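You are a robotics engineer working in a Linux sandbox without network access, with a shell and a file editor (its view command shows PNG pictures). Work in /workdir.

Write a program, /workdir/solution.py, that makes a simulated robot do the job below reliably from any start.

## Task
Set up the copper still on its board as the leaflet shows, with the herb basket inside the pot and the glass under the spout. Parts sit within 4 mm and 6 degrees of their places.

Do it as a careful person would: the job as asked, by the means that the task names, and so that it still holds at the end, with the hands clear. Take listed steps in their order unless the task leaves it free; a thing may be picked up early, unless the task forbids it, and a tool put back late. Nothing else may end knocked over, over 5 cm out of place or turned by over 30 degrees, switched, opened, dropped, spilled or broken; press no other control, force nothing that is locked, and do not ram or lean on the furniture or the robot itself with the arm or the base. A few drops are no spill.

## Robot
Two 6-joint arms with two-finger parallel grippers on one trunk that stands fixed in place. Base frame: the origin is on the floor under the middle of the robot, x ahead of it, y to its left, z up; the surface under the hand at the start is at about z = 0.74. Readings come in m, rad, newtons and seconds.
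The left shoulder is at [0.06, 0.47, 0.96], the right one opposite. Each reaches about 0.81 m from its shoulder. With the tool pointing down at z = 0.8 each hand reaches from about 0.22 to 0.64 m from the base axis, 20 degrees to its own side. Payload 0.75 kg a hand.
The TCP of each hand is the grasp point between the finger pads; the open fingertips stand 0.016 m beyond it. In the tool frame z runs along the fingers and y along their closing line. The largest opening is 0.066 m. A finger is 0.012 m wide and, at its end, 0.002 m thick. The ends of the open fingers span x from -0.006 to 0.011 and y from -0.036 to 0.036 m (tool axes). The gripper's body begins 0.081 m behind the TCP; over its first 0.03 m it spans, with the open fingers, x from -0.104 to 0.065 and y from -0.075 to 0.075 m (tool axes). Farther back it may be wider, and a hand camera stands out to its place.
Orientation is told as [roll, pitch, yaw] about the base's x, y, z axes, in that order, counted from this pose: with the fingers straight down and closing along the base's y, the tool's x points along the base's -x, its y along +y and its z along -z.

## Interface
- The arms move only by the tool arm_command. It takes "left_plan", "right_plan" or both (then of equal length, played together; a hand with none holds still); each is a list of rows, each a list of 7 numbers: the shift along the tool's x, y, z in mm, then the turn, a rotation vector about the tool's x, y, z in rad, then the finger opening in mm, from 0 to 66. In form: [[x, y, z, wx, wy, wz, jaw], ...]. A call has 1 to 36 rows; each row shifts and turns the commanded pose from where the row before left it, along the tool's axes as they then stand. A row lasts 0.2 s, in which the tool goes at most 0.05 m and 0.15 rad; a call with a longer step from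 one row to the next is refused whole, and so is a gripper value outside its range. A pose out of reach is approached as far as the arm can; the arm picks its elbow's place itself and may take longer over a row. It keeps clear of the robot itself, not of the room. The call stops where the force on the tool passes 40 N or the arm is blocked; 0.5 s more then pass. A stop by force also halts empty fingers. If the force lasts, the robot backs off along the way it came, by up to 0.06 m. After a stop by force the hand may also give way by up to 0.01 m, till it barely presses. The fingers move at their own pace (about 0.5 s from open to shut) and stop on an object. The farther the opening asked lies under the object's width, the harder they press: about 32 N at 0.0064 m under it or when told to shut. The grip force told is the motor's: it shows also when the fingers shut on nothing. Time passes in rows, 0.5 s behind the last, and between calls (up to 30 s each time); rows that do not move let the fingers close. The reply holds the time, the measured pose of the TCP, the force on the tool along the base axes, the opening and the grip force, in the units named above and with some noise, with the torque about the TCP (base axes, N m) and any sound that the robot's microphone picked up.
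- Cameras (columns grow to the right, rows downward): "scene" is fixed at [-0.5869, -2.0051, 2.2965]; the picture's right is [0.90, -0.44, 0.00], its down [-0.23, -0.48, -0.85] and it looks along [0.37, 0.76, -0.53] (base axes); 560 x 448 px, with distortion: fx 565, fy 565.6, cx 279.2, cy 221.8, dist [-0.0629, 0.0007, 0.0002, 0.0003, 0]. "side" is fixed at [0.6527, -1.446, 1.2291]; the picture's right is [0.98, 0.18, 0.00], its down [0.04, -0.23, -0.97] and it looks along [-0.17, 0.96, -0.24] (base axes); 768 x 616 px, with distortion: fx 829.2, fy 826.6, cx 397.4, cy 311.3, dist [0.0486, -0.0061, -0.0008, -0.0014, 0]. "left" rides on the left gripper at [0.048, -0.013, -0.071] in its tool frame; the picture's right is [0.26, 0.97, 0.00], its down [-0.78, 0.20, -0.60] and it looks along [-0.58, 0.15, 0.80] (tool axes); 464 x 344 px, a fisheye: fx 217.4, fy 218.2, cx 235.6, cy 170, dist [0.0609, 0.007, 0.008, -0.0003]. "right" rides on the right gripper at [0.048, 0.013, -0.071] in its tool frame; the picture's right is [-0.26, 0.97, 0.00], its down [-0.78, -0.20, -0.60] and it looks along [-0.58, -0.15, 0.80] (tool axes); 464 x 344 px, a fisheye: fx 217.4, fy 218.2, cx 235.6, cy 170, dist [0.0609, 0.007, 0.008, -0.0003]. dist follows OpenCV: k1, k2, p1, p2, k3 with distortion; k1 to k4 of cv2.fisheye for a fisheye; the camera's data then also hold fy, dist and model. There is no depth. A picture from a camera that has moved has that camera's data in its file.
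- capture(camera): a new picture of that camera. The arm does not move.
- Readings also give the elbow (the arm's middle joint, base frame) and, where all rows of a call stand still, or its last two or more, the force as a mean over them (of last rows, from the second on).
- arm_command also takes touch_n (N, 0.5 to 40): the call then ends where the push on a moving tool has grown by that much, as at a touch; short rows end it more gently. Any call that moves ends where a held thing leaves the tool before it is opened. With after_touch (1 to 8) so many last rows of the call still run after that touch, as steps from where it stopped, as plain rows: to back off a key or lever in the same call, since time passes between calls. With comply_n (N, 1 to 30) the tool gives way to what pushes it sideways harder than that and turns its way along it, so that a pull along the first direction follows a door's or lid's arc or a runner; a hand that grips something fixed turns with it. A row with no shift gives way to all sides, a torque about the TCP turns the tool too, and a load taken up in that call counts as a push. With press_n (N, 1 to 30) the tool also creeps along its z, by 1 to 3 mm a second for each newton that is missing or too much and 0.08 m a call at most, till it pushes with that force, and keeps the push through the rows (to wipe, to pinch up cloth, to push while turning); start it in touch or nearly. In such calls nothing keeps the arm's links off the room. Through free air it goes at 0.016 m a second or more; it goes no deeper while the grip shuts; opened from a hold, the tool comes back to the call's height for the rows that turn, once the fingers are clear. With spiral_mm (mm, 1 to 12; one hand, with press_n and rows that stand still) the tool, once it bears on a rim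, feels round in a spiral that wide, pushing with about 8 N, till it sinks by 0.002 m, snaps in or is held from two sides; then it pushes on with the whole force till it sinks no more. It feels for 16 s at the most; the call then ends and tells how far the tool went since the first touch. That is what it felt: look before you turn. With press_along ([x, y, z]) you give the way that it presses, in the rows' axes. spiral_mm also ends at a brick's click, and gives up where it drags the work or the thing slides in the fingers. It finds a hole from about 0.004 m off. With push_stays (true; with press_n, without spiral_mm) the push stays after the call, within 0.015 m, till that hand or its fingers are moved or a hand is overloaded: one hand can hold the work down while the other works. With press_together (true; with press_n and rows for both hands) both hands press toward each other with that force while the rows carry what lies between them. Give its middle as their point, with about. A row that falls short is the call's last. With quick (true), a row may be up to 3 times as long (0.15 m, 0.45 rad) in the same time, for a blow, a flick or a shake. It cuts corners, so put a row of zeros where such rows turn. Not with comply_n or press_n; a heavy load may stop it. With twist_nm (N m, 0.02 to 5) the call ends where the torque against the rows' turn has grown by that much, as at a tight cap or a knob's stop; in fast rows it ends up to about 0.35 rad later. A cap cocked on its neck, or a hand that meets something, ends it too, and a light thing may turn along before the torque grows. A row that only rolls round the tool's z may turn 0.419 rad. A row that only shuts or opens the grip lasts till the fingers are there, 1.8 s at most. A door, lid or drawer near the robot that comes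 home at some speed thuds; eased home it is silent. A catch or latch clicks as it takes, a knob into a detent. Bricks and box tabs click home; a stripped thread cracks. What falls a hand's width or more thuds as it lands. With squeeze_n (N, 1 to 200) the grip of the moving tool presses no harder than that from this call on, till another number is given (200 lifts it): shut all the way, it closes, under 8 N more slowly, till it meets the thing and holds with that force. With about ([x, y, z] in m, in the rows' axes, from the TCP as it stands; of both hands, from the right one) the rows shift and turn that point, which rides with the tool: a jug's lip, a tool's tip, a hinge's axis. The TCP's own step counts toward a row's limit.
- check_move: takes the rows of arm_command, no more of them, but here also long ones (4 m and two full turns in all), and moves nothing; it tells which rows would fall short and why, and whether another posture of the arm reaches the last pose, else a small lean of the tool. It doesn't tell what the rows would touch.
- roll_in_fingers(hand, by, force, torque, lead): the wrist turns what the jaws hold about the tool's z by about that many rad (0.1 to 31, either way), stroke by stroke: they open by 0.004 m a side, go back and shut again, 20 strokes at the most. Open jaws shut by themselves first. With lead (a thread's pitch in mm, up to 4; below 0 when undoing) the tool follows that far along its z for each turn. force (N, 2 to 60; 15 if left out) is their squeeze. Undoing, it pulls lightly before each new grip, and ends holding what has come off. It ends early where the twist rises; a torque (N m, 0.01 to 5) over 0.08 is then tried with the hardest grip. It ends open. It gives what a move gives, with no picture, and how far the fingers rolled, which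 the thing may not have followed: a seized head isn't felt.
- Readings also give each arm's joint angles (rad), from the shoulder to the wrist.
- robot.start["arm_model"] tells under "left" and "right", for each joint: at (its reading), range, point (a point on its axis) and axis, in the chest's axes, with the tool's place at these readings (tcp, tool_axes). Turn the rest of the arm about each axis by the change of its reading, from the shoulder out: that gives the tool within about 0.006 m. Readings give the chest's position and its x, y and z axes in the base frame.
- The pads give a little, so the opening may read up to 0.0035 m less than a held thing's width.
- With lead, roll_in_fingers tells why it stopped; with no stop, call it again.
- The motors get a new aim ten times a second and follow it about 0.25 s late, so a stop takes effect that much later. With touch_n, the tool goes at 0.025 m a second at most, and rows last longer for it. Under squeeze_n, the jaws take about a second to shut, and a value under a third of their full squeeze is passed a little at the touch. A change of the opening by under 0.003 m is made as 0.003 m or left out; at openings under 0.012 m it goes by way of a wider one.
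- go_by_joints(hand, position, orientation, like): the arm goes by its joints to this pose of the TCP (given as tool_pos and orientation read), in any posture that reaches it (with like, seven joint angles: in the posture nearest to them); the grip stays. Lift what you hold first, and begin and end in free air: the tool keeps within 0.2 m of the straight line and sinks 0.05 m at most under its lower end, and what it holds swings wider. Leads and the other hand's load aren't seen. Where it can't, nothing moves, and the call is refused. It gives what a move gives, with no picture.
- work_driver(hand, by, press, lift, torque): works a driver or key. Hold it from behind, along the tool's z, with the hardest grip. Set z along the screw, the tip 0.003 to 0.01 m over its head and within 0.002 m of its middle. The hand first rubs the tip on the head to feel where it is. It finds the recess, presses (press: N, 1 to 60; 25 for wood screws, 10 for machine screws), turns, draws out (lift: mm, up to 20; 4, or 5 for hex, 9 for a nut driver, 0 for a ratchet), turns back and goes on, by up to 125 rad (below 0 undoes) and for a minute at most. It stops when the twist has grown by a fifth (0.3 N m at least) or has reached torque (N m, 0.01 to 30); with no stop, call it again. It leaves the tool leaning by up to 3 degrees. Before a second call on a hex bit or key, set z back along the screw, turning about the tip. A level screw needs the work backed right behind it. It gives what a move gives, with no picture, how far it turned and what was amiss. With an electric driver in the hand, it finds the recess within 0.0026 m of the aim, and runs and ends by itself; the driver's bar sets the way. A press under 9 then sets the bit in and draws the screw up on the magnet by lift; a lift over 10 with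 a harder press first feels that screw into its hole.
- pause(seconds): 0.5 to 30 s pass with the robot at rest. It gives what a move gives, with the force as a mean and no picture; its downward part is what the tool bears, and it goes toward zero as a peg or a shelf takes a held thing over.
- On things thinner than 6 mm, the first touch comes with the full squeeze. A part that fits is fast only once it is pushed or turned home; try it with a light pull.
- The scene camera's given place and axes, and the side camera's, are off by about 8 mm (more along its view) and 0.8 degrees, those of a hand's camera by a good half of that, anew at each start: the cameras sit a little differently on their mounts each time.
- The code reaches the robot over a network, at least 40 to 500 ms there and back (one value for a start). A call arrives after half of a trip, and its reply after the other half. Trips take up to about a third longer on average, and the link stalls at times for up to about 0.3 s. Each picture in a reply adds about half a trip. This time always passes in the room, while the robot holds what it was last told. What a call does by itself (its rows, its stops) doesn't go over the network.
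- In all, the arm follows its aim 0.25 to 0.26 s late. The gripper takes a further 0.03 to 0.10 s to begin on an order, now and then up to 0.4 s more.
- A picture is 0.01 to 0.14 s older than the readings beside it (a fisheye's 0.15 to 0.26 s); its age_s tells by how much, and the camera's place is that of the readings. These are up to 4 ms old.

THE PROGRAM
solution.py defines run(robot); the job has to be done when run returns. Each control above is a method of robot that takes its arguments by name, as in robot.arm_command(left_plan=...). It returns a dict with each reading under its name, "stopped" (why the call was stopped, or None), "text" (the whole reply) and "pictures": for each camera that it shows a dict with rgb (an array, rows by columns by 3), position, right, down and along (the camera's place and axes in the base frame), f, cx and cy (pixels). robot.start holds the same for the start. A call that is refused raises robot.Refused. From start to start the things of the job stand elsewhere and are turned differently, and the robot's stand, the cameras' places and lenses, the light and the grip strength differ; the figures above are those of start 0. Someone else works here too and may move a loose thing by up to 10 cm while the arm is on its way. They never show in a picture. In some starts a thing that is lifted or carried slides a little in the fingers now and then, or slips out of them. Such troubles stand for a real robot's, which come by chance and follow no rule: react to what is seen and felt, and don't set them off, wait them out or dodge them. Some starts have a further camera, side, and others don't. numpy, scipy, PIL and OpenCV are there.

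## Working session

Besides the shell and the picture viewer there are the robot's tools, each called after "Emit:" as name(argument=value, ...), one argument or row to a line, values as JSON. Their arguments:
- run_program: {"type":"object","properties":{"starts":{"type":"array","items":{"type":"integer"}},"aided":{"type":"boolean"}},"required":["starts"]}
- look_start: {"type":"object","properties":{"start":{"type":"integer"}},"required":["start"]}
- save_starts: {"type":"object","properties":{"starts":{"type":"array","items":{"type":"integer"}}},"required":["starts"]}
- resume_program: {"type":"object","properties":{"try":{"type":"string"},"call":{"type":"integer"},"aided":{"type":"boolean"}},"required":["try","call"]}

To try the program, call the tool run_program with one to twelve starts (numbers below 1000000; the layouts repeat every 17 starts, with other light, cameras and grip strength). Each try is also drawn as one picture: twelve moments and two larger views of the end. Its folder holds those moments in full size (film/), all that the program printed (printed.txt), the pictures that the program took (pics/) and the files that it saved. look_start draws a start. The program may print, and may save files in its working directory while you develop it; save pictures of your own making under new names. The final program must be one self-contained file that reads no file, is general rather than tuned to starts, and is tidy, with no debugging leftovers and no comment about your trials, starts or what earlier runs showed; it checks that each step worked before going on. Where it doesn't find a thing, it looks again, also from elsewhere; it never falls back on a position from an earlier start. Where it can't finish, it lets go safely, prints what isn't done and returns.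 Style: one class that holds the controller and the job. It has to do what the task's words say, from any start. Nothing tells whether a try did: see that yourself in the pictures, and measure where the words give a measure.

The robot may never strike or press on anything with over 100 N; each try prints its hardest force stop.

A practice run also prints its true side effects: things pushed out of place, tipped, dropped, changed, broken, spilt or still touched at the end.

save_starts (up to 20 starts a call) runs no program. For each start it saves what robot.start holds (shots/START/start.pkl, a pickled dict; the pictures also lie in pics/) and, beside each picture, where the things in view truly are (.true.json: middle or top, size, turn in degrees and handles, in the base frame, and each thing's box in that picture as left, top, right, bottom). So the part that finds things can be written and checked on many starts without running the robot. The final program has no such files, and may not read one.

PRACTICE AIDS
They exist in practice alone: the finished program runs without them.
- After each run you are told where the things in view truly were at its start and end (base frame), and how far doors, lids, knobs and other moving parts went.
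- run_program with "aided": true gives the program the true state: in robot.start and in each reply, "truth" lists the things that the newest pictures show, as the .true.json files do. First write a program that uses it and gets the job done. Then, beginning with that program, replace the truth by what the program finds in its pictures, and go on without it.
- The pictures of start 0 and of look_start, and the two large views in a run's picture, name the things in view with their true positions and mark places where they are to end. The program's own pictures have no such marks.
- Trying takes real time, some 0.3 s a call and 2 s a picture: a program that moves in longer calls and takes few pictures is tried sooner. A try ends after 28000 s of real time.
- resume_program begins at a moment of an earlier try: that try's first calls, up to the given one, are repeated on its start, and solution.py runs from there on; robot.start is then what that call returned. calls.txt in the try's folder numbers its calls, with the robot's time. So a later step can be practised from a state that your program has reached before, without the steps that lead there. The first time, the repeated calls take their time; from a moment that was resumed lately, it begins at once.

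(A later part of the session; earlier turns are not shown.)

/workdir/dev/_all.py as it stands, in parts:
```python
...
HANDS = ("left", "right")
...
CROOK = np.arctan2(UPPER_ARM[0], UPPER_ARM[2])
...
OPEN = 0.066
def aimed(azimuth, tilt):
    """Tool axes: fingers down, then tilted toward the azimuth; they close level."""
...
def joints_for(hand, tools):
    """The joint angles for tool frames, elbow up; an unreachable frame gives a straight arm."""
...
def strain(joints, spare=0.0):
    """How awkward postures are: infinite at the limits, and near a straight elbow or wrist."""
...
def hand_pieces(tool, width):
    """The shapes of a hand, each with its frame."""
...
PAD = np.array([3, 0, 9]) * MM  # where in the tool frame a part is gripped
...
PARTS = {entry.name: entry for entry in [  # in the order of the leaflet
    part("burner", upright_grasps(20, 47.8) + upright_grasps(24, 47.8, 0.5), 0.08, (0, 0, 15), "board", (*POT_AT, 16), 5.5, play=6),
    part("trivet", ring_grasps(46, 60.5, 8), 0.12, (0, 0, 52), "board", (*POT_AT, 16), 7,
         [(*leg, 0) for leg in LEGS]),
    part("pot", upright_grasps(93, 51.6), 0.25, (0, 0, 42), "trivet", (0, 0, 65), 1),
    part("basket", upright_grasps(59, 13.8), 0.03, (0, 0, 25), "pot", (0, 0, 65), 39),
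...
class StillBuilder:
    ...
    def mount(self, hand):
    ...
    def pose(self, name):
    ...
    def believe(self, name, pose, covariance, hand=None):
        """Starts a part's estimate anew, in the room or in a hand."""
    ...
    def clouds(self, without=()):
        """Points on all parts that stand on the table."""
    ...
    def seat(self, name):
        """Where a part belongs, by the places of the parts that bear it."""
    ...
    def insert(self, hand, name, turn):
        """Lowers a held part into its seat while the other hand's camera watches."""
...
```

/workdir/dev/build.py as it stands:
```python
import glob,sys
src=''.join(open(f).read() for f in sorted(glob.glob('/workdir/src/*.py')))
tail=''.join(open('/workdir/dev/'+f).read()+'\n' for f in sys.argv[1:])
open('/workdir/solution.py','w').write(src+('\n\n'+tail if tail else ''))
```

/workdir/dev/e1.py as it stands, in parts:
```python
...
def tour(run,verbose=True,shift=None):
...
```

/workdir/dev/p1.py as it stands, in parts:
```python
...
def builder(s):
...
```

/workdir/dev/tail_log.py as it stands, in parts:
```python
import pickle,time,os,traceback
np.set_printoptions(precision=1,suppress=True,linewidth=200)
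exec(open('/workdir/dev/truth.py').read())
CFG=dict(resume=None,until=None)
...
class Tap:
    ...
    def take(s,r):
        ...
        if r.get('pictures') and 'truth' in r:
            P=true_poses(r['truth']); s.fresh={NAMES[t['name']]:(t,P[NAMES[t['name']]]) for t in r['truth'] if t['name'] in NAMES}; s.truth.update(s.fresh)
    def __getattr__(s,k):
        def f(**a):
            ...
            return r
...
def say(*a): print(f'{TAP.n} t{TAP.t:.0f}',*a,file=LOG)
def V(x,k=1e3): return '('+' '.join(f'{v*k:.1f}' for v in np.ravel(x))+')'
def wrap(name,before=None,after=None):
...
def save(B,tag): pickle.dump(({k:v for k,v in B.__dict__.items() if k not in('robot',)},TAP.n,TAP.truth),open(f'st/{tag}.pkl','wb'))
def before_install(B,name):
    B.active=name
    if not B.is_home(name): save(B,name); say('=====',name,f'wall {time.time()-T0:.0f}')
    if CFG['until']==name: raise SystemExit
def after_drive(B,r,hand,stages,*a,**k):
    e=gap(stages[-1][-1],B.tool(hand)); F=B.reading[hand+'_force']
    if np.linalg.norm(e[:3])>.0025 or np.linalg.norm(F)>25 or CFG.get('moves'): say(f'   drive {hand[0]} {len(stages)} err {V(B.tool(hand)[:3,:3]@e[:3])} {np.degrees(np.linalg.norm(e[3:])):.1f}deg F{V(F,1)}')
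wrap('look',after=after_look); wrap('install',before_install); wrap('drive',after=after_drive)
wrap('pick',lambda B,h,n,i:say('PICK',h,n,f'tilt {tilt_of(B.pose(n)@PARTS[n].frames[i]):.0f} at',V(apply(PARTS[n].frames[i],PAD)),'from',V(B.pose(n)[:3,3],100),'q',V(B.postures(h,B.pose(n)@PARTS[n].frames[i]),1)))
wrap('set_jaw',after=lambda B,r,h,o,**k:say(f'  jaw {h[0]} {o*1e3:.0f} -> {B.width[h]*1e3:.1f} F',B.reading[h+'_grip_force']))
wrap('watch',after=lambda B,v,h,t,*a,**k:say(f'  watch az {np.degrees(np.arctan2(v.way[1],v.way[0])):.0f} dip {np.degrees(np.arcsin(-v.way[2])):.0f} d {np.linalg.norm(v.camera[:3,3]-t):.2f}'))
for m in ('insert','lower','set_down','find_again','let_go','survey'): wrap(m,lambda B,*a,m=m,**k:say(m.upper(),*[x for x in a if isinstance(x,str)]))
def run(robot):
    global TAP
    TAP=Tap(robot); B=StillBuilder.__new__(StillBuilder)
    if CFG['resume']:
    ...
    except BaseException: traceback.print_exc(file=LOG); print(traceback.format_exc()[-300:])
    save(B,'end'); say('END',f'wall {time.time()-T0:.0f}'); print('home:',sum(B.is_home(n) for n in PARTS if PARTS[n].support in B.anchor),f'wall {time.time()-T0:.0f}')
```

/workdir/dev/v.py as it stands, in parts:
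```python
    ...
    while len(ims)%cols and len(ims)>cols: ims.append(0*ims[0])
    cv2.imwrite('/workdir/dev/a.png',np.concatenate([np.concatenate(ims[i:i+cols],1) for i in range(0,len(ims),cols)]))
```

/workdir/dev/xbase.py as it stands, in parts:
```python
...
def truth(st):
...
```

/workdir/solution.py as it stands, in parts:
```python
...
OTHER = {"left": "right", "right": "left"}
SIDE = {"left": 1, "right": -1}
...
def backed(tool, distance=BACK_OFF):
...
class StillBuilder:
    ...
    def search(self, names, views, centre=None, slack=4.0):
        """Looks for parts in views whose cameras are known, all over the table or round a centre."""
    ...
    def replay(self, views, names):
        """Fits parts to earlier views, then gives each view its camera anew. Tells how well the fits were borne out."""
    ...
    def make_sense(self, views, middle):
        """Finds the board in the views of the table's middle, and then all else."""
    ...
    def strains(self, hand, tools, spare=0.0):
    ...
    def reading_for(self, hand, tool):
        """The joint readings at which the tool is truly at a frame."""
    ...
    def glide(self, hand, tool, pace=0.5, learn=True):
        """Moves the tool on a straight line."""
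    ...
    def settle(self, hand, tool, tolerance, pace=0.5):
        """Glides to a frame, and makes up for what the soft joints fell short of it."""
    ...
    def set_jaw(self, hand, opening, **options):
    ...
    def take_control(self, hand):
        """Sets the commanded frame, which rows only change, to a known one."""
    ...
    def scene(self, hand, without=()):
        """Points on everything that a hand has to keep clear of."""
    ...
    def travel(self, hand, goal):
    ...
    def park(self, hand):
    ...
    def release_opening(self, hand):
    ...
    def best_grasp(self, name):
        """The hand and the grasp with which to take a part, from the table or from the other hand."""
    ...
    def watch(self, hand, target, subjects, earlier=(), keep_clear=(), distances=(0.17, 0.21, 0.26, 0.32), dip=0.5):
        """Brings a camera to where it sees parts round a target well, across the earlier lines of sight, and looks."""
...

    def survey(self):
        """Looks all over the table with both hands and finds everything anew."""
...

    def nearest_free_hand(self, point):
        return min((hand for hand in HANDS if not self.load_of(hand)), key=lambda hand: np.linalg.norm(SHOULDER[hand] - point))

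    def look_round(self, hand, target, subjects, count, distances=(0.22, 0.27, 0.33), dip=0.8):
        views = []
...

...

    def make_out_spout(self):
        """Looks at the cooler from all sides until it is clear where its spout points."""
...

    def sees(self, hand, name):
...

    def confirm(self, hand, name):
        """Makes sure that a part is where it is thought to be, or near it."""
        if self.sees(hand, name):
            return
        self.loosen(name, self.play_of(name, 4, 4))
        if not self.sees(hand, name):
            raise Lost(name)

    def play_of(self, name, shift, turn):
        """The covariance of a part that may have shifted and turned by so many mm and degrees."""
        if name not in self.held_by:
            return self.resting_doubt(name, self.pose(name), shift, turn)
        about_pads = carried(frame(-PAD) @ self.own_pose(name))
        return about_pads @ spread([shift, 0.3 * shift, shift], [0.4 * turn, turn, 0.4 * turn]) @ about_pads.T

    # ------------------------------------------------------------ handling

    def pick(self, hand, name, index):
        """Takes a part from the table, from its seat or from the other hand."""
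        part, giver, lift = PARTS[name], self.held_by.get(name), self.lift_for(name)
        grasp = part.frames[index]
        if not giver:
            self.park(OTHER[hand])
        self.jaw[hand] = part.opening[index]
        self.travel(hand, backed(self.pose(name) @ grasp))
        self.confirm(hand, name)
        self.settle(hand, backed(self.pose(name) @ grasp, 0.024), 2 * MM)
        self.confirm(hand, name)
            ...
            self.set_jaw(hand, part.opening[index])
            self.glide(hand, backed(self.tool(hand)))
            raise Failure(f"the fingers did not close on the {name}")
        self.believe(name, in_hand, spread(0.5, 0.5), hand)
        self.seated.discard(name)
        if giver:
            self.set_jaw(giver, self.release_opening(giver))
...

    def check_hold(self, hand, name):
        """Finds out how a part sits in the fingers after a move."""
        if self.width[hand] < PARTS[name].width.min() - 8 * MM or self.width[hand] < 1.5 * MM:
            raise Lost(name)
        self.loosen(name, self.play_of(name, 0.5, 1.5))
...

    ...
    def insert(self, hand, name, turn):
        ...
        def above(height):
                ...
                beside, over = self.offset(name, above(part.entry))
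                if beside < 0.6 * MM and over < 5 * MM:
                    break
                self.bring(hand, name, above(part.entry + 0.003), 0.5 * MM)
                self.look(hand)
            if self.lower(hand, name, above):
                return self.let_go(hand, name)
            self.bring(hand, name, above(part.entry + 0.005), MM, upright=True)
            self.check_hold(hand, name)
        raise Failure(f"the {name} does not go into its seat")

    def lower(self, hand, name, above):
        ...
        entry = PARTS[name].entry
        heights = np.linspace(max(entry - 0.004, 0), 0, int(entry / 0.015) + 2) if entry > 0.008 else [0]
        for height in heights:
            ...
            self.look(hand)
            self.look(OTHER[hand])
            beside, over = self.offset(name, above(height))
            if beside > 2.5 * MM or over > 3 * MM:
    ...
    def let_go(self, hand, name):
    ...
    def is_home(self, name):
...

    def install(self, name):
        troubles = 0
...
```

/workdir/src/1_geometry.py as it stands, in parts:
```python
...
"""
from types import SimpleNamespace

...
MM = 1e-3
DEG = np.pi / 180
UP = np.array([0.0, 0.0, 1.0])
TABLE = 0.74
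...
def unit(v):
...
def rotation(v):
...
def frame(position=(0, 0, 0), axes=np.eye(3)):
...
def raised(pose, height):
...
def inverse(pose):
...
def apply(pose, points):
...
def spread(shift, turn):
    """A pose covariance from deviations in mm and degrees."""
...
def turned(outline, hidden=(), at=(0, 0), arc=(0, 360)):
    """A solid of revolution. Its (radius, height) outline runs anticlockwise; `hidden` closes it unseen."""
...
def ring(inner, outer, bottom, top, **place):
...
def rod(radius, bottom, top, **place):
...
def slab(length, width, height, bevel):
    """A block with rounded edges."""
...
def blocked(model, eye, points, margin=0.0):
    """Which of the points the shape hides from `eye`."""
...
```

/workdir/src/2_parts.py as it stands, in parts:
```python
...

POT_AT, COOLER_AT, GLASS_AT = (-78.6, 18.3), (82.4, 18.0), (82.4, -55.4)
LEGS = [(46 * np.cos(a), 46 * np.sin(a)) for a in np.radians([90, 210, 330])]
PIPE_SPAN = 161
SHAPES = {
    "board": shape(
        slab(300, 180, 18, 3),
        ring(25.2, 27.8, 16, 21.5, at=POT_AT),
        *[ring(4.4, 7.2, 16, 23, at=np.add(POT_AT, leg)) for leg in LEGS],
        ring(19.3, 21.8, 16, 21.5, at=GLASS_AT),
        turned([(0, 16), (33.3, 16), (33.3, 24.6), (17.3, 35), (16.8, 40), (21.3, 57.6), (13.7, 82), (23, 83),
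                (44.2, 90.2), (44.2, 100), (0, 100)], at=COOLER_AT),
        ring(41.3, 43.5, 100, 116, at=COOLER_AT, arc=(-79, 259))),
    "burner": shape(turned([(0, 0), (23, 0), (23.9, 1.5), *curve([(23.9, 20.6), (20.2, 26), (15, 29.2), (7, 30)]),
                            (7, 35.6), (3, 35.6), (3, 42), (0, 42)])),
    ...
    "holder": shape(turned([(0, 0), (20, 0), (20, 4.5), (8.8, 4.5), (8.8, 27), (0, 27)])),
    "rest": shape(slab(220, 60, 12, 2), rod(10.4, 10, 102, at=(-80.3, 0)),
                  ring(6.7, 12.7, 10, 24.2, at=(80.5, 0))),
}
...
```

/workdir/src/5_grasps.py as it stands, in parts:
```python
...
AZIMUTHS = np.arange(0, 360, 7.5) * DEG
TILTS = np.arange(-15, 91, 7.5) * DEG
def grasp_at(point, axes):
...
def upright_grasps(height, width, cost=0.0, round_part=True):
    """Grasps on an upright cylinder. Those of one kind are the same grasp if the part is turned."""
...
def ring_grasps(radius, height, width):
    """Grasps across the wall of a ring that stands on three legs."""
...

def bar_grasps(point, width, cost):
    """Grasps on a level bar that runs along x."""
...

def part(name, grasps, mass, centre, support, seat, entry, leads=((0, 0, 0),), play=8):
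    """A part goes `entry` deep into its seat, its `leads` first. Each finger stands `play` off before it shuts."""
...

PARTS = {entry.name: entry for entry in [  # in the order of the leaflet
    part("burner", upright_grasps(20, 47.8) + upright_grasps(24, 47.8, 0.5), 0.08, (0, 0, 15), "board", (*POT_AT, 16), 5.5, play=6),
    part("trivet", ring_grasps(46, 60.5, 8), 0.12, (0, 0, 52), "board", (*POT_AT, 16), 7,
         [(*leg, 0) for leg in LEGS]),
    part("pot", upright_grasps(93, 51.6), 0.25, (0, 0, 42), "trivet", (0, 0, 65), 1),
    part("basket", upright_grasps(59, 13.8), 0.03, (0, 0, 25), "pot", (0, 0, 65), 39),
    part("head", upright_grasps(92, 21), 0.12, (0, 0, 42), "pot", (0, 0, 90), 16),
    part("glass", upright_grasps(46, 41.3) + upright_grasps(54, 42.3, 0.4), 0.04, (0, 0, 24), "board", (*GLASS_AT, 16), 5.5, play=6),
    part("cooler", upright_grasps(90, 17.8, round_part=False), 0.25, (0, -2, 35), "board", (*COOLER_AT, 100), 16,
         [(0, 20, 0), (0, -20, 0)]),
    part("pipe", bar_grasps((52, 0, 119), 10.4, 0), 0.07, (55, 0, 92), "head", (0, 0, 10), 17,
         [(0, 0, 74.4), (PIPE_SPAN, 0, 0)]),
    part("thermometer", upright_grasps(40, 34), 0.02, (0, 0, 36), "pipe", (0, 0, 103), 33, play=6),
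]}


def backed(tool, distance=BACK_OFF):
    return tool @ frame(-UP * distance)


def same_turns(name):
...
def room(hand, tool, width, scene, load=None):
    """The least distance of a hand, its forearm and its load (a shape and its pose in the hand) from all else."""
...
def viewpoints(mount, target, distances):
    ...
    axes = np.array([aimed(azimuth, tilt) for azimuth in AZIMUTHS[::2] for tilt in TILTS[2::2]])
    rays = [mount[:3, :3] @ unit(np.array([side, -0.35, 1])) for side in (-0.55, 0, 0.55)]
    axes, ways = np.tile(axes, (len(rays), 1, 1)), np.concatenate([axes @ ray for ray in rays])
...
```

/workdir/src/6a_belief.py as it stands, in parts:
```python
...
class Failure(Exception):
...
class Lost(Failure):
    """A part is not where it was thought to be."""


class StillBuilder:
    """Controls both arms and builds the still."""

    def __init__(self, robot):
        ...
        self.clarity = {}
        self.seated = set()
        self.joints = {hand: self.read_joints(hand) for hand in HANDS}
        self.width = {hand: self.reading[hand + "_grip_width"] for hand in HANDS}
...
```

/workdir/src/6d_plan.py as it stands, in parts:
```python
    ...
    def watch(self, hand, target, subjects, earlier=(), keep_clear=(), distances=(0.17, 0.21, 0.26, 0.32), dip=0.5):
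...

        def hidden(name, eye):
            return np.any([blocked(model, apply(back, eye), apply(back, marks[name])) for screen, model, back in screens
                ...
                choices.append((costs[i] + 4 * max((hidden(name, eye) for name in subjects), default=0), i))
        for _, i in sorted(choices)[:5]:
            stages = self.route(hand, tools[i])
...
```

View /workdir/dev/m_board.png

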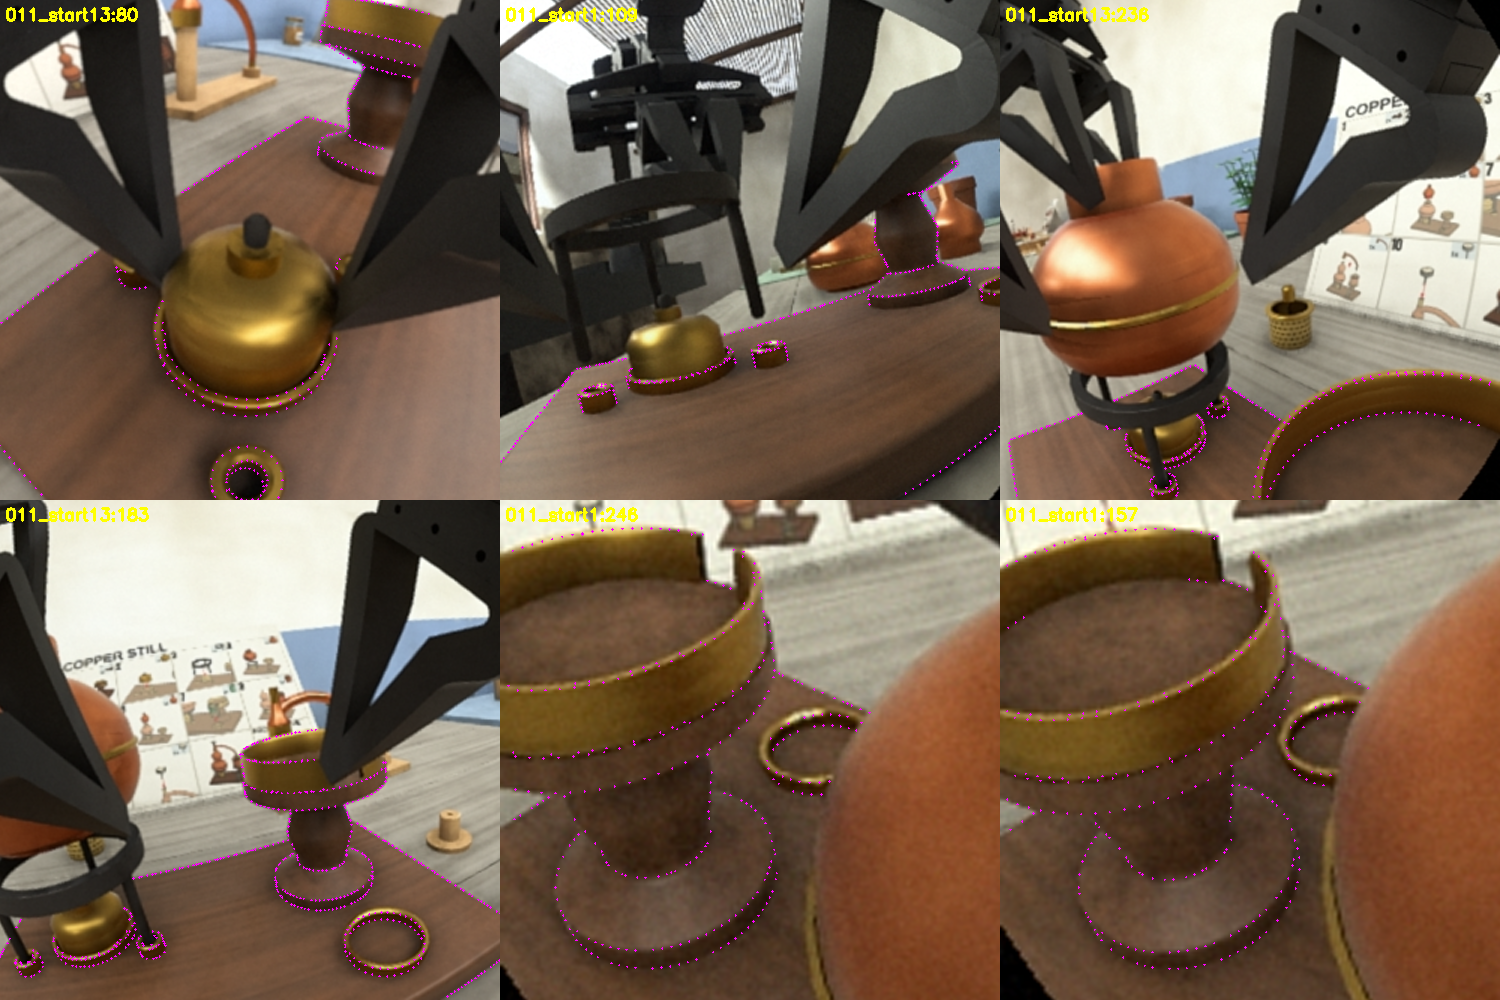

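```bash
cd /workdir; python - <<'EOF'
s=open('src/2_parts.py').read()
a=s.index('        slab(300'); b=s.index('    "burner": shape')
s=s[:a]+'''        slab(300, 180, 18, 3),
        ring(25.5, 27.8, 18, 23.8, at=POT_AT),
        *[ring(4.4, 7.7, 18, 25.8, at=np.add(POT_AT, leg)) for leg in LEGS],
        ring(19.4, 21.8, 18, 23.8, at=GLASS_AT),
        turned([(0, 18), (33.7, 18), (33.7, 25.9), (16.6, 36.1), (16.5, 40), (21.3, 57.7), (14.8, 81.5), (23, 82.5),
                (44.3, 90.9), (44.3, 100), (0, 100)], at=COOLER_AT),
        ring(41.4, 43.3, 100, 116, at=COOLER_AT, arc=(-79, 259))),
'''+s[b:]
s=s.replace("(-78.6, 18.3), (82.4, 18.0), (82.4, -55.4)","(-78.2, 18.1), (81.9, 18.0), (81.9, -55.3)")
s=s.replace("rod(10.4, 10, 102","rod(10.4, 12, 102").replace("ring(6.7, 12.7, 10, 24.2","ring(6.7, 12.7, 12, 24.2")
open('src/2_parts.py','w').write(s)

s=open('src/5_grasps.py').read()
a=s.index('def bar_grasps'); b=s.index('def part(')
s=s[:a]+'''def bar_grasps(point, slope, width, cost):
    """Grasps on a bar that runs along x and rises by `slope` degrees."""
    bar, grasps = np.array([np.cos(slope * DEG), 0, np.sin(slope * DEG)]), []
    for azimuth in AZIMUTHS[::2]:
        for tilt in TILTS[TILTS > 0]:
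            along = aimed(azimuth, tilt)[:, 2]
            for side in (1, -1):
                closing = side * unit(np.cross(along, bar))
                if abs(along @ bar) < 0.93:
                    grasps.append((grasp_at(point, np.c_[np.cross(closing, along), closing, along]), width,
                                   (tilt, azimuth, side, point[0]), cost + 0.4 * (along @ bar) ** 2))
    return grasps


'''+s[b:]
a=s.index('PARTS = {'); b=s.index('def backed')
s=s[:a]+'''PARTS = {entry.name: entry for entry in [  # in the order of the leaflet
    part("burner", upright_grasps(20, 47.8) + upright_grasps(24, 47.8, 0.5),
         0.08, (0, 0, 15), "board", (*POT_AT, 18), 6, play=6),
    part("trivet", ring_grasps(46, 60.5, 8),
         0.12, (0, 0, 52), "board", (*POT_AT, 18), 8, [(*leg, 0) for leg in LEGS]),
    part("pot", upright_grasps(93, 53), 0.25, (0, 0, 42), "trivet", (0, 0, 58), 8),
    part("basket", upright_grasps(59, 13.8), 0.03, (0, 0, 25), "pot", (0, 0, 65), 39),
    part("head", upright_grasps(92, 21), 0.12, (0, 0, 42), "pot", (0, 0, 90), 16),
    part("glass", upright_grasps(46, 41.3) + upright_grasps(54, 42.3, 0.4),
         0.04, (0, 0, 24), "board", (*GLASS_AT, 18), 6, play=6),
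    part("cooler", upright_grasps(90, 17.8, round_part=False),
         0.25, (0, -2, 35), "board", (*COOLER_AT, 100), 16, [(0, 20, 0), (0, -20, 0)]),
    part("pipe", bar_grasps((52, 0, 119), -4, 10.4, 0) + bar_grasps((28, 0, 118.2), 8, 10.4, 0.7)
         + bar_grasps((85, 0, 108.3), -25, 10.4, 0.7),
         0.07, (55, 0, 92), "head", (0, 0, 10), 17, [(0, 0, 74.4), (PIPE_SPAN, 0, 0)]),
    part("thermometer", upright_grasps(40, 34), 0.02, (0, 0, 36), "pipe", (0, 0, 103), 33, play=6),
]}


'''+s[b:]
s=s.replace("for side in (-0.55, 0, 0.55)]","for side, up in ((-0.5, -0.62), (0, -0.4), (0.5, -0.62))]").replace("unit(np.array([side, -0.35, 1]))","unit(np.array([side, up, 1]))")
open('src/5_grasps.py','w').write(s)

s=open('src/6d_plan.py').read()
old=s[s.index("        def hidden(name, eye):"):s.index("        for _, i in sorted(choices)[:5]:")]
new='''        def hidden(name, tool):
            eye, own = (tool @ self.mount(hand))[:3, 3], [(None, model, inverse(pose)) for model, pose in hand_pieces(tool, OPEN)[1:]]
            return np.any([blocked(model, apply(back, eye), apply(back, marks[name]))
                           for screen, model, back in screens + own if screen not in subjects], 0).mean()

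        choices = []
        for i in np.argsort(costs)[:np.isfinite(costs).sum()][:500]:
            if len(choices) >= 40 or choices and min(choices)[0] < costs[i]:
                break
            if room(hand, tools[i], OPEN, scene) > 0.024:
                choices.append((costs[i] + 4 * max((hidden(name, tools[i]) for name in subjects), default=0), i))
'''
s=s.replace(old,new)
open('src/6d_plan.py','w').write(s)
EOF
export OMP_NUM_THREADS=1 OPENBLAS_NUM_THREADS=1; (python dev/p1.py 0 1 2 3 4 5 6 7 8 > /tmp/p1a.txt &  python dev/p1.py 9 10 11 12 13 14 15 16 > /tmp/p1b.txt; wait); cat /tmp/p1a.txt /tmp/p1b.txt
```

```text
0 15s burn l53:1.6 | triv l45:0.6 | pot l60:0.2 | bask l68:0.2 | head l68:0.1 | glas r15:0.8 | cool r15:0.1 | pipe r45:0.1 | ther r60:0.1
1 13s burn l30:0.7 | triv l30:0.0 | pot l38:0.0 | bask l45:0.1 | head l45:0.0 | glas r45:0.6 | cool r45:0.1 | pipe r38:0.0 | ther r30:0.0
2 39s burn l30:0.7 | triv l30:0.0 | pot l38:0.0 | bask l38:0.1 | head l45:0.0 | glas r45:0.3 | cool r75:0.2 | pipe r90:1.8 | ther l60:0.1
3 41s burn l15:2.6 @(0.34,-0.02,0.74) r15:0.5 | triv l0:2.3 @(0.30,0.12,0.74) r30:0.0 | pot r68:0.1 | bask r68:0.2 | head r30:0.0 | glas r15:0.1 | cool r0:0.0 | pipe r23:0.1 | ther r45:0.0
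4 38s burn l60:2.8 | triv l45:1.8 | pot l82:0.4 | bask l75:0.4 | head l83:0.3 | glas l38:0.1 | cool r30:0.0 | pipe r23:3.3 @(0.38,-0.06,0.96) l90:0.2 | ther r60:0.2
5 48s burn l60:2.1 | triv l45:1.3 | pot l75:0.4 | bask l75:0.3 | head l82:0.2 | glas l38:0.1 | cool r45:0.1 | pipe r15:3.0 @(0.38,-0.06,0.88) l83:0.2 | ther r8:3.0 @(0.33,-0.11,1.01) l82:0.6
6 13s burn l45:1.2 | triv l38:0.2 | pot l45:0.1 | bask r38:0.0 | head l52:0.1 | glas r38:0.1 | cool r15:0.0 | pipe r38:0.1 | ther r52:0.0
7 19s burn l8:0.6 | triv l8:0.0 | pot l23:0.0 | bask l22:0.0 | head l45:0.0 | glas FAIL | cool r0:2.3 @(0.30,-0.04,0.74) l52:0.1 | pipe r82:0.5 | ther r68:0.4
8 11s burn l52:1.1 | triv l38:0.2 | pot l45:0.1 | bask l53:0.2 | head l52:0.1 | glas r15:1.4 | cool r15:0.0 | pipe r75:0.9 | ther r52:0.1
9 16s burn l60:1.4 | triv l45:1.1 | pot l68:0.2 | bask l75:0.2 | head l75:0.2 | glas r15:0.1 | cool r30:0.0 | pipe r90:0.1 | ther l68:0.7
10 11s burn l38:1.0 | triv l38:0.1 | pot l45:0.0 | bask l45:0.1 | head l60:0.1 | glas l15:1.4 | cool r45:0.2 | pipe r60:0.5 | ther r60:0.1
11 12s burn l23:0.7 | triv l15:0.1 | pot l30:0.0 | bask l38:0.0 | head l38:0.0 | glas r15:0.1 | cool r38:0.0 | pipe r30:0.0 | ther r38:0.0
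12 14s burn l30:0.7 | triv l23:0.1 | pot l38:0.0 | bask l37:0.1 | head l45:0.0 | glas r15:0.0 | cool r15:0.0 | pipe r68:0.1 | ther r60:0.1
13 14s burn l15:0.5 | triv l7:0.0 | pot l23:0.0 | bask l60:0.2 | head l30:0.0 | glas r8:0.1 | cool r15:0.0 | pipe r45:0.0 | ther r60:0.1
14 10s burn r30:0.7 | triv l37:0.1 | pot l45:0.1 | bask l60:0.2 | head l82:0.1 | glas r45:0.1 | cool r0:0.0 | pipe r30:0.0 | ther r45:0.0
15 12s burn l15:0.7 | triv l15:0.0 | pot l23:0.0 | bask l30:0.1 | head r60:0.1 | glas r15:0.1 | cool r15:0.1 | pipe r45:0.0 | ther r60:0.1
16 13s burn l38:0.4 | triv l23:0.0 | pot l30:0.0 | bask l38:0.1 | head l45:0.0 | glas r8:0.0 | cool r23:0.0 | pipe r75:0.1 | ther r60:0.1
```

```bash
cd /workdir; export OMP_NUM_THREADS=1 OPENBLAS_NUM_THREADS=1; python dev/p2.py 7:glass; python - <<'EOF'
import sys; sys.path.insert(0,'/workdir/dev')
from p1 import *
B=builder(7)
for m in PARTS:
    if m=='glass': break
    B.believe(m,B.seat(m),spread(1,1))
im=np.full((700,900,3),255,np.uint8)
def px(p): return np.c_[450-p[:,1]*900,700-(p[:,0]-.1)*900].astype(int)
for n in B.anchor:
    c=apply(B.pose(n),SHAPES[n].cloud); c=c[np.argsort(c[:,2])]
    for u,z in zip(px(c),c[:,2]): cv2.circle(im,tuple(u),2,[int(x) for x in cv2.applyColorMap(np.uint8([[np.clip((z-.74)/.25*255,0,255)]]),cv2.COLORMAP_JET)[0,0]],-1)
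    cv2.putText(im,n,tuple(px(B.pose(n)[None,:3,3])[0]),0,.5,(0,0,0),1)
cv2.circle(im,tuple(px(B.seat('glass')[None,:3,3])[0]),8,(0,0,255),2)
cv2.imwrite('/workdir/dev/a.png',im)
EOF
```

```text
7:glass src [ 0.51 -0.27  0.74] -163.0 seat [0.63 0.02 0.76] 2.0
   src left 0 0 tilts [] best room 
   src right 995 853 tilts [0, 8, 15, 23, 30, 38, 45, 53, 60, 68, 75, 82] best room (array([30., 30., 30., 30.]), 15)
   seat left 71 0 tilts [] best room (array([-6.85, -4.5 , -2.  , -5.03]), 45)
   seat right 12 0 tilts [] best room (array([-4.  ,  2.  , 11.  ,  0.64]), 60)
```

View /workdir/dev/a.png

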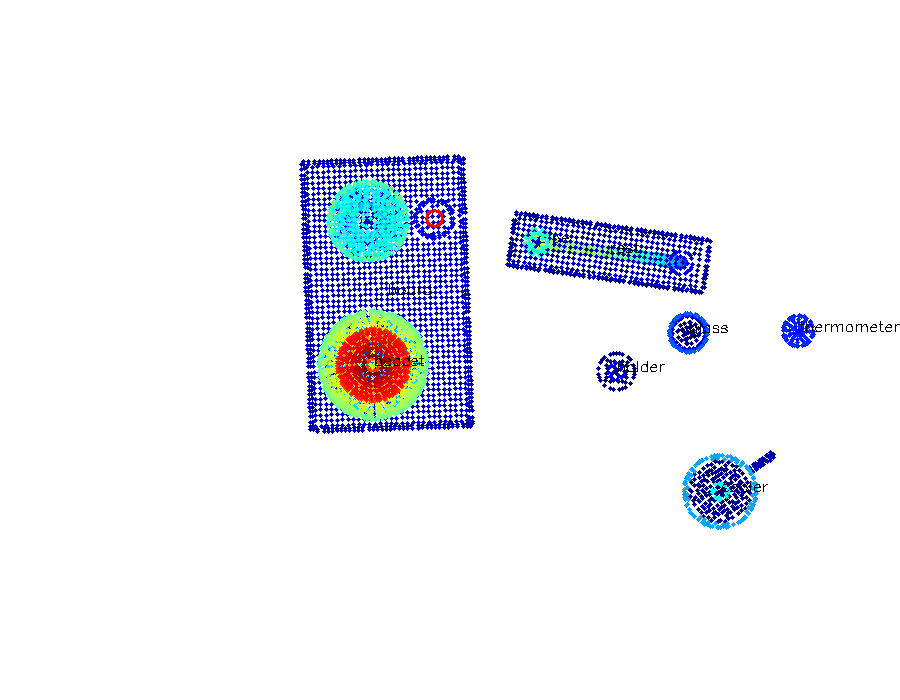

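```bash
cd /workdir; export OMP_NUM_THREADS=1 OPENBLAS_NUM_THREADS=1; cat > dev/p3.py <<'EOF'
from p1 import *
B=builder(7)
for m in PARTS:
    if m=='glass': break
    B.believe(m,B.seat(m),spread(1,1))
sc=B.clouds(['glass']); S=B.seat('glass'); sc=sc[np.linalg.norm(sc-S[:3,3],axis=1)<.35]
for kind in ('outer','outer-roll','rim+','rim-'):
  for h in HANDS:
    res=[]
    for az in np.arange(-90,91,2.5)*DEG:
      for t in np.arange(15,91,2.5)*DEG:
       for roll in ([-15,-8,8,15] if kind=='outer-roll' else [0]):
        A=aimed(az,t)@rotation([0,0,roll*DEG])
        if kind[0]=='o': T=frame(S[:3,3]+UP*.052,A)@frame(-PAD); w=.050
        else: T=frame(S[:3,3]+UP*.052+A[:,1]*.021*(1 if kind=='rim+' else -1),A)@frame(-PAD); w=.010
        q=joints_for(h,T)
        if not np.isfinite(strain(q,-.1)): continue
        res.append((room(h,T,w,sc)*1e3,np.degrees(az),np.degrees(t),roll,q[2]-CROOK,q[4]))
    res.sort(reverse=True); print(kind,h,[np.round(r,2).tolist() for r in res[:3]],[np.round(r,2).tolist() for r in res if r[4]>.36][:1])
EOF
time python dev/p3.py
```

```text
outer left [[-6.57, -50.0, 50.0, 0.0, 0.61, 0.43], [-6.88, -50.0, 45.0, 0.0, 0.47, 0.59], [-6.96, -47.5, 42.5, 0.0, 0.38, 0.67]] [[-6.57, -50.0, 50.0, 0.0, 0.61, 0.43]]
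outer right [[2.0, 27.5, 55.0, 0.0, 0.46, 0.42], [2.0, 27.5, 50.0, 0.0, 0.26, 0.6], [2.0, 27.5, 52.5, 0.0, 0.38, 0.5]] [[2.0, 27.5, 55.0, 0.0, 0.46, 0.42]]
outer-roll left [[-6.21, -47.5, 45.0, -8.0, 0.48, 0.57], [-6.51, -47.5, 42.5, -8.0, 0.38, 0.67], [-6.57, -55.0, 42.5, -15.0, 0.28, 0.76]] [[-6.21, -47.5, 45.0, -8.0, 0.48, 0.57]]
outer-roll right [[5.0, 47.5, 50.0, -15.0, 0.34, 0.52], [4.0, 45.0, 50.0, -15.0, 0.36, 0.5], [4.0, 27.5, 52.5, -15.0, 0.37, 0.5]] [[4.0, 27.5, 52.5, -15.0, 0.37, 0.5]]
rim+ left [[-6.72, -42.5, 50.0, 0.0, 0.63, 0.38], [-7.0, -42.5, 47.5, 0.0, 0.56, 0.46], [-7.16, -42.5, 42.5, 0.0, 0.38, 0.66]] [[-6.72, -42.5, 50.0, 0.0, 0.63, 0.38]]
rim+ right [[5.0, 65.0, 52.5, 0.0, 0.32, 0.65], [5.0, 60.0, 50.0, 0.0, 0.31, 0.63], [5.0, 57.5, 50.0, 0.0, 0.34, 0.59]] [[4.0, 42.5, 50.0, 0.0, 0.38, 0.49]]
rim- left [[-6.5, -57.5, 40.0, 0.0, 0.27, 0.82], [-6.61, -55.0, 40.0, 0.0, 0.29, 0.79], [-6.75, -60.0, 42.5, 0.0, 0.37, 0.75]] [[-6.75, -60.0, 42.5, 0.0, 0.37, 0.75]]
rim- right [[6.0, 20.0, 77.5, 0.0, 0.72, 0.52], [6.0, 20.0, 75.0, 0.0, 0.71, 0.49], [6.0, 17.5, 77.5, 0.0, 0.69, 0.56]] [[6.0, 20.0, 77.5, 0.0, 0.72, 0.52]]
real	0m9.804s
user	0m9.530s
sys	0m0.149s
```

```bash
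cd /workdir; python - <<'EOF'
s=open('src/6e_job.py').read()

a=s.index('    def look_round'); b=s.index('    def make_out_spout')
s=s[:a]+'''    def lose(self, name):
        """Forgets a part's pose, all but the spot round which to look for it."""
        if name in self.anchor:
            self.last_seen[name] = np.r_[self.pose(name)[:2, 3], TABLE]
            del self.anchor[name]
            self.held_by.pop(name, None)

    def find_again(self, name):
        """Looks for a part round the place where it was last seen, from more and more sides, then everywhere."""
        views, centre = [], self.last_seen.get(name)
        if centre is not None:
            near = self.nearest_free_hand(centre)
            for hand in (near, near, near, OTHER[near], OTHER[near]):
                with suppress(Failure):
                    self.park(OTHER[hand])
                    views.append(self.watch(hand, centre, [], [view.way for view in views],
                                            distances=(0.27, 0.33, 0.4), dip=0.9))
                if len(views) in (3, 5):
                    self.search([name], views, centre)
                    if name in self.anchor:
                        return self.replay(views, [name])
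        views += self.tour()
        self.replay(views, list(self.anchor))
        self.search([name], views)
        if name not in self.anchor:
            raise Failure(f"the {name} is nowhere to be seen")
        self.replay(views, [name])

'''+s[b:]

a=s.index('    def survey'); b=s.index('    def nearest_free_hand')
s=s[:a]+'''    def tour(self):
        """Takes pictures all over the table with both hands."""
        views = []
        for hand in HANDS:
            self.jaw[hand] = OPEN
            self.park(hand)
        for hand in HANDS:
            for x, y, z, azimuth, tilt in SURVEY:
                tool = frame([x, y * SIDE[hand], z], aimed(azimuth * SIDE[hand] * DEG, tilt * DEG))
                with suppress(Failure):
                    if room(hand, tool, OPEN, self.scene(hand)) > 0.025:
                        self.travel(hand, tool)
                        views.append(self.look(hand) if self.anchor else self.picture(hand))
            self.park(hand)
        return views

    def survey(self):
        views = self.tour()
        self.make_sense(views, [view for hand in HANDS for view in [v for v in views if v.hand == hand][:3]])

'''+s[b:]

a=s.index('    def confirm'); b=s.index('    def play_of')
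s=s[:a]+'''    def confirm(self, hand, name):
        """Makes sure that a part is where it is thought to be, or near it."""
        for shift, turn in [(0, 0), (4, 4)] + [(8, 15)] * (name in self.held_by):
            self.loosen(name, self.play_of(name, shift, turn) * (shift > 0))
            if self.sees(hand, name):
                return
        raise Lost(name)

    def inspect(self, name, hands):
        """Makes sure of a part's pose from where the hands are, or else from other places."""
        if any([self.sees(hand, name) for hand in hands]):
            return
        ways, top = [], apply(self.pose(name), UP * SHAPES[name].high[2] * 0.7)
        self.loosen(name, spread(3, 3))
        for hand in (*hands, *hands):
            with suppress(Failure):
                view = self.watch(hand, top, [name], ways)
                ways.append(view.way)
                if name in view.fits and view.fits[name].good:
                    return
        raise Lost(name)

'''+s[b:]

s=s.replace('''        self.travel(hand, backed(self.pose(name) @ grasp))
        self.confirm(hand, name)
        self.settle(hand, backed(self.pose(name) @ grasp, 0.024), 2 * MM)''','''        afar = raised(backed(self.pose(name) @ grasp, 0.09), 0.03)
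        if np.isfinite(self.strains(hand, afar)) and room(hand, afar, self.jaw[hand], self.scene(hand)) > 0.02:
            self.travel(hand, afar)
            self.confirm(hand, name)
        self.travel(hand, backed(self.pose(name) @ grasp))
        self.confirm(hand, name)
        self.settle(hand, backed(self.pose(name) @ grasp, 0.024), 2 * MM)''')
s=s.replace("        self.seated.discard(name)\n","")
s=s.replace("if beside < 0.6 * MM and over < 5 * MM:","if beside < 0.8 * MM and over < 5.5 * MM:")
s=s.replace("above(part.entry + 0.003), 0.5 * MM)","above(part.entry + 0.003), 0.7 * MM)")
s=s.replace("heights = np.linspace(max(entry - 0.004, 0), 0, int(entry / 0.015) + 2) if entry > 0.008 else [0]",
 "heights = np.linspace(entry - 0.004, -MM, int(entry / 0.02) + 2) if entry > 0.008 else [-MM]")
s=s.replace('''        self.glide(hand, backed(self.tool(hand)))
        self.look(hand)

    def set_down''','''        self.glide(hand, backed(self.tool(hand)))

    def set_down''')
s=s.replace('''        self.let_go(hand, name)

    def deliver''','''        self.let_go(hand, name)
        self.inspect(name, [hand])

    def deliver''')
s=s.replace("            self.look(OTHER[hand])\n        elif way","            self.inspect(name, [hand, OTHER[hand]])\n        elif way")

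a=s.index('    def install(self, name):')
s=s[:a]+'''    def advance(self, name):
        """Does the next thing that brings a part nearer to its seat."""
        if name not in self.anchor:
            self.find_again(name)
        elif name in self.held_by:
            self.deliver(name)
        else:
            if name == "cooler":
                self.make_out_spout()
            self.pick(*self.best_grasp(name))

    def recover(self):
        """After a failed step: notes what has left the fingers, and draws empty hands back."""
        for hand in HANDS:
            name = self.load_of(hand)
            if name and self.is_empty(hand, name):
                self.lose(name)
            if not self.load_of(hand):
                with suppress(Failure):
                    self.set_jaw(hand, max(self.jaw[hand], self.release_opening(hand)))
                    self.park(hand)

    def install(self, name):
        for _ in range(14):
            if self.is_home(name):
                return
            try:
                self.advance(name)
            except Failure as failure:
                print(f"Trouble with the {name}: {failure}")
                if isinstance(failure, Lost):
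                    self.lose(failure.name)
                self.recover()
        raise Failure(f"the {name} is not in its place")

    def build(self):
        for hand in HANDS:
            self.take_control(hand)
        self.survey()
        for name in PARTS:
            self.install(name)
        for hand in HANDS:
            self.park(hand)


def run(robot):
    StillBuilder(robot).build()
'''
s=s.replace('''        if self.width[hand] < PARTS[name].width.min() - 8 * MM or self.width[hand] < 1.5 * MM:
            raise Lost(name)''','''        if self.is_empty(hand, name):
            raise Lost(name)''')
s=s.replace('''    def check_hold(''','''    def is_empty(self, hand, name):
        return self.width[hand] < max(0.3 * PARTS[name].width.min(), 2 * MM)

    def check_hold(''')
open('src/6e_job.py','w').write(s)

s=open('src/6a_belief.py').read()
s=s.replace('''    """A part is not where it was thought to be."""
''','''    """A part is not where it was thought to be."""

    def __init__(self, name):
        super().__init__(f"the {name} is not where it was")
        self.name = name
''')
s=s.replace("        self.seated = set()\n","        self.last_seen = {}\n")
open('src/6a_belief.py','w').write(s)
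s=open('src/1_geometry.py').read()
s=s.replace("from types import SimpleNamespace","from contextlib import suppress\nfrom types import SimpleNamespace")
open('src/1_geometry.py','w').write(s)

s=open('dev/tail_log.py').read()
s=s.replace("s.truth.update(s.fresh)","s.moved(); s.truth.update(s.fresh)")
s=s.replace("    def __getattr__(s,k):","""    def moved(s):
        B=getattr(StillBuilder,'me',None)
        for n,(t,P) in s.fresh.items():
            if n in s.truth and B and (n!=getattr(B,'active',None) or not getattr(B,'touched',0)):
                t0,P0=s.truth[n]; d=np.array(t['centre'])-t0['centre']
                if np.linalg.norm(d)>.0015 or abs(t['tilt']-t0['tilt'])>2: say('   MOVED',n,V(d),'yaw',t['yaw']-t0['yaw'],'tilt',t['tilt'])
    def __getattr__(s,k):""")
s=s.replace("    B.active=name\n","    B.active=name; B.touched=0\n")
s=s.replace("TAP=Tap(robot); B=StillBuilder.__new__(StillBuilder)","TAP=Tap(robot); B=StillBuilder.me=StillBuilder.__new__(StillBuilder)")
s=s.replace("wrap('set_jaw',after","wrap('set_jaw',lambda B,*a,**k:setattr(B,'touched',1),after")
s=s.replace("wrap('look',after=after_look);","""DR=[]
def before_drive(B,hand,stages,pace=1,learn=True): DR.append(dict(n=TAP.n,hand=hand,q0=B.joints[hand].copy(),want=B.reading_for(hand,stages[-1][-1]),lag=B.lag[hand].copy(),load=B.load_of(hand),own=B.load_of(hand) and B.own_pose(B.load_of(hand)),pace=pace,learn=learn))
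def after_drive2(B,r,hand,*a,**k): DR[-1].update(q1=B.joints[hand].copy(),cmd=B.command[hand],F=B.reading[hand+'_force'])
wrap('drive',before_drive,after_drive2)
wrap('look',after=after_look);""")
s=s.replace("save(B,'end');","save(B,'end'); pickle.dump(DR,open('st/drives.pkl','wb'));")
s=s.replace("'let_go','survey')","'let_go','survey','recover','inspect')")
s=s.replace("np.linalg.norm(e[:3])>.0025 or","np.linalg.norm(e[:3])>.005 or")
s=s.replace("sum(B.is_home(n) for n in PARTS if PARTS[n].support in B.anchor)","sum(B.is_home(n) for n in PARTS if PARTS[n].support in B.anchor and 'cooler' in B.anchor)")
s=s.replace("    if CFG['until']==name","    if time.time()-T0>CFG.get('wall',2400) or CFG['until']==name")
s=s.replace("wrap('install',before_install);","wrap('install',before_install); wrap('advance',lambda B,n:(save(B,f'c{TAP.n}'),time.time()-T0>CFG.get('wall',2400) and exit()));")
s=s.replace("import pickle,time,os,traceback","import pickle,time,os,traceback\nfrom sys import exit")
open('dev/tail_log.py','w').write(s)
EOF
python dev/build.py tail_log.py; python -c "
import ast;ast.parse(open('/workdir/solution.py').read())"; grep -n "Lost(" src/*.py
```

```text
src/6a_belief.py:25:class Lost(Failure):
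src/6e_job.py:77:        raise Lost(name)
src/6e_job.py:91:        raise Lost(name)
src/6e_job.py:142:            raise Lost(name)
```

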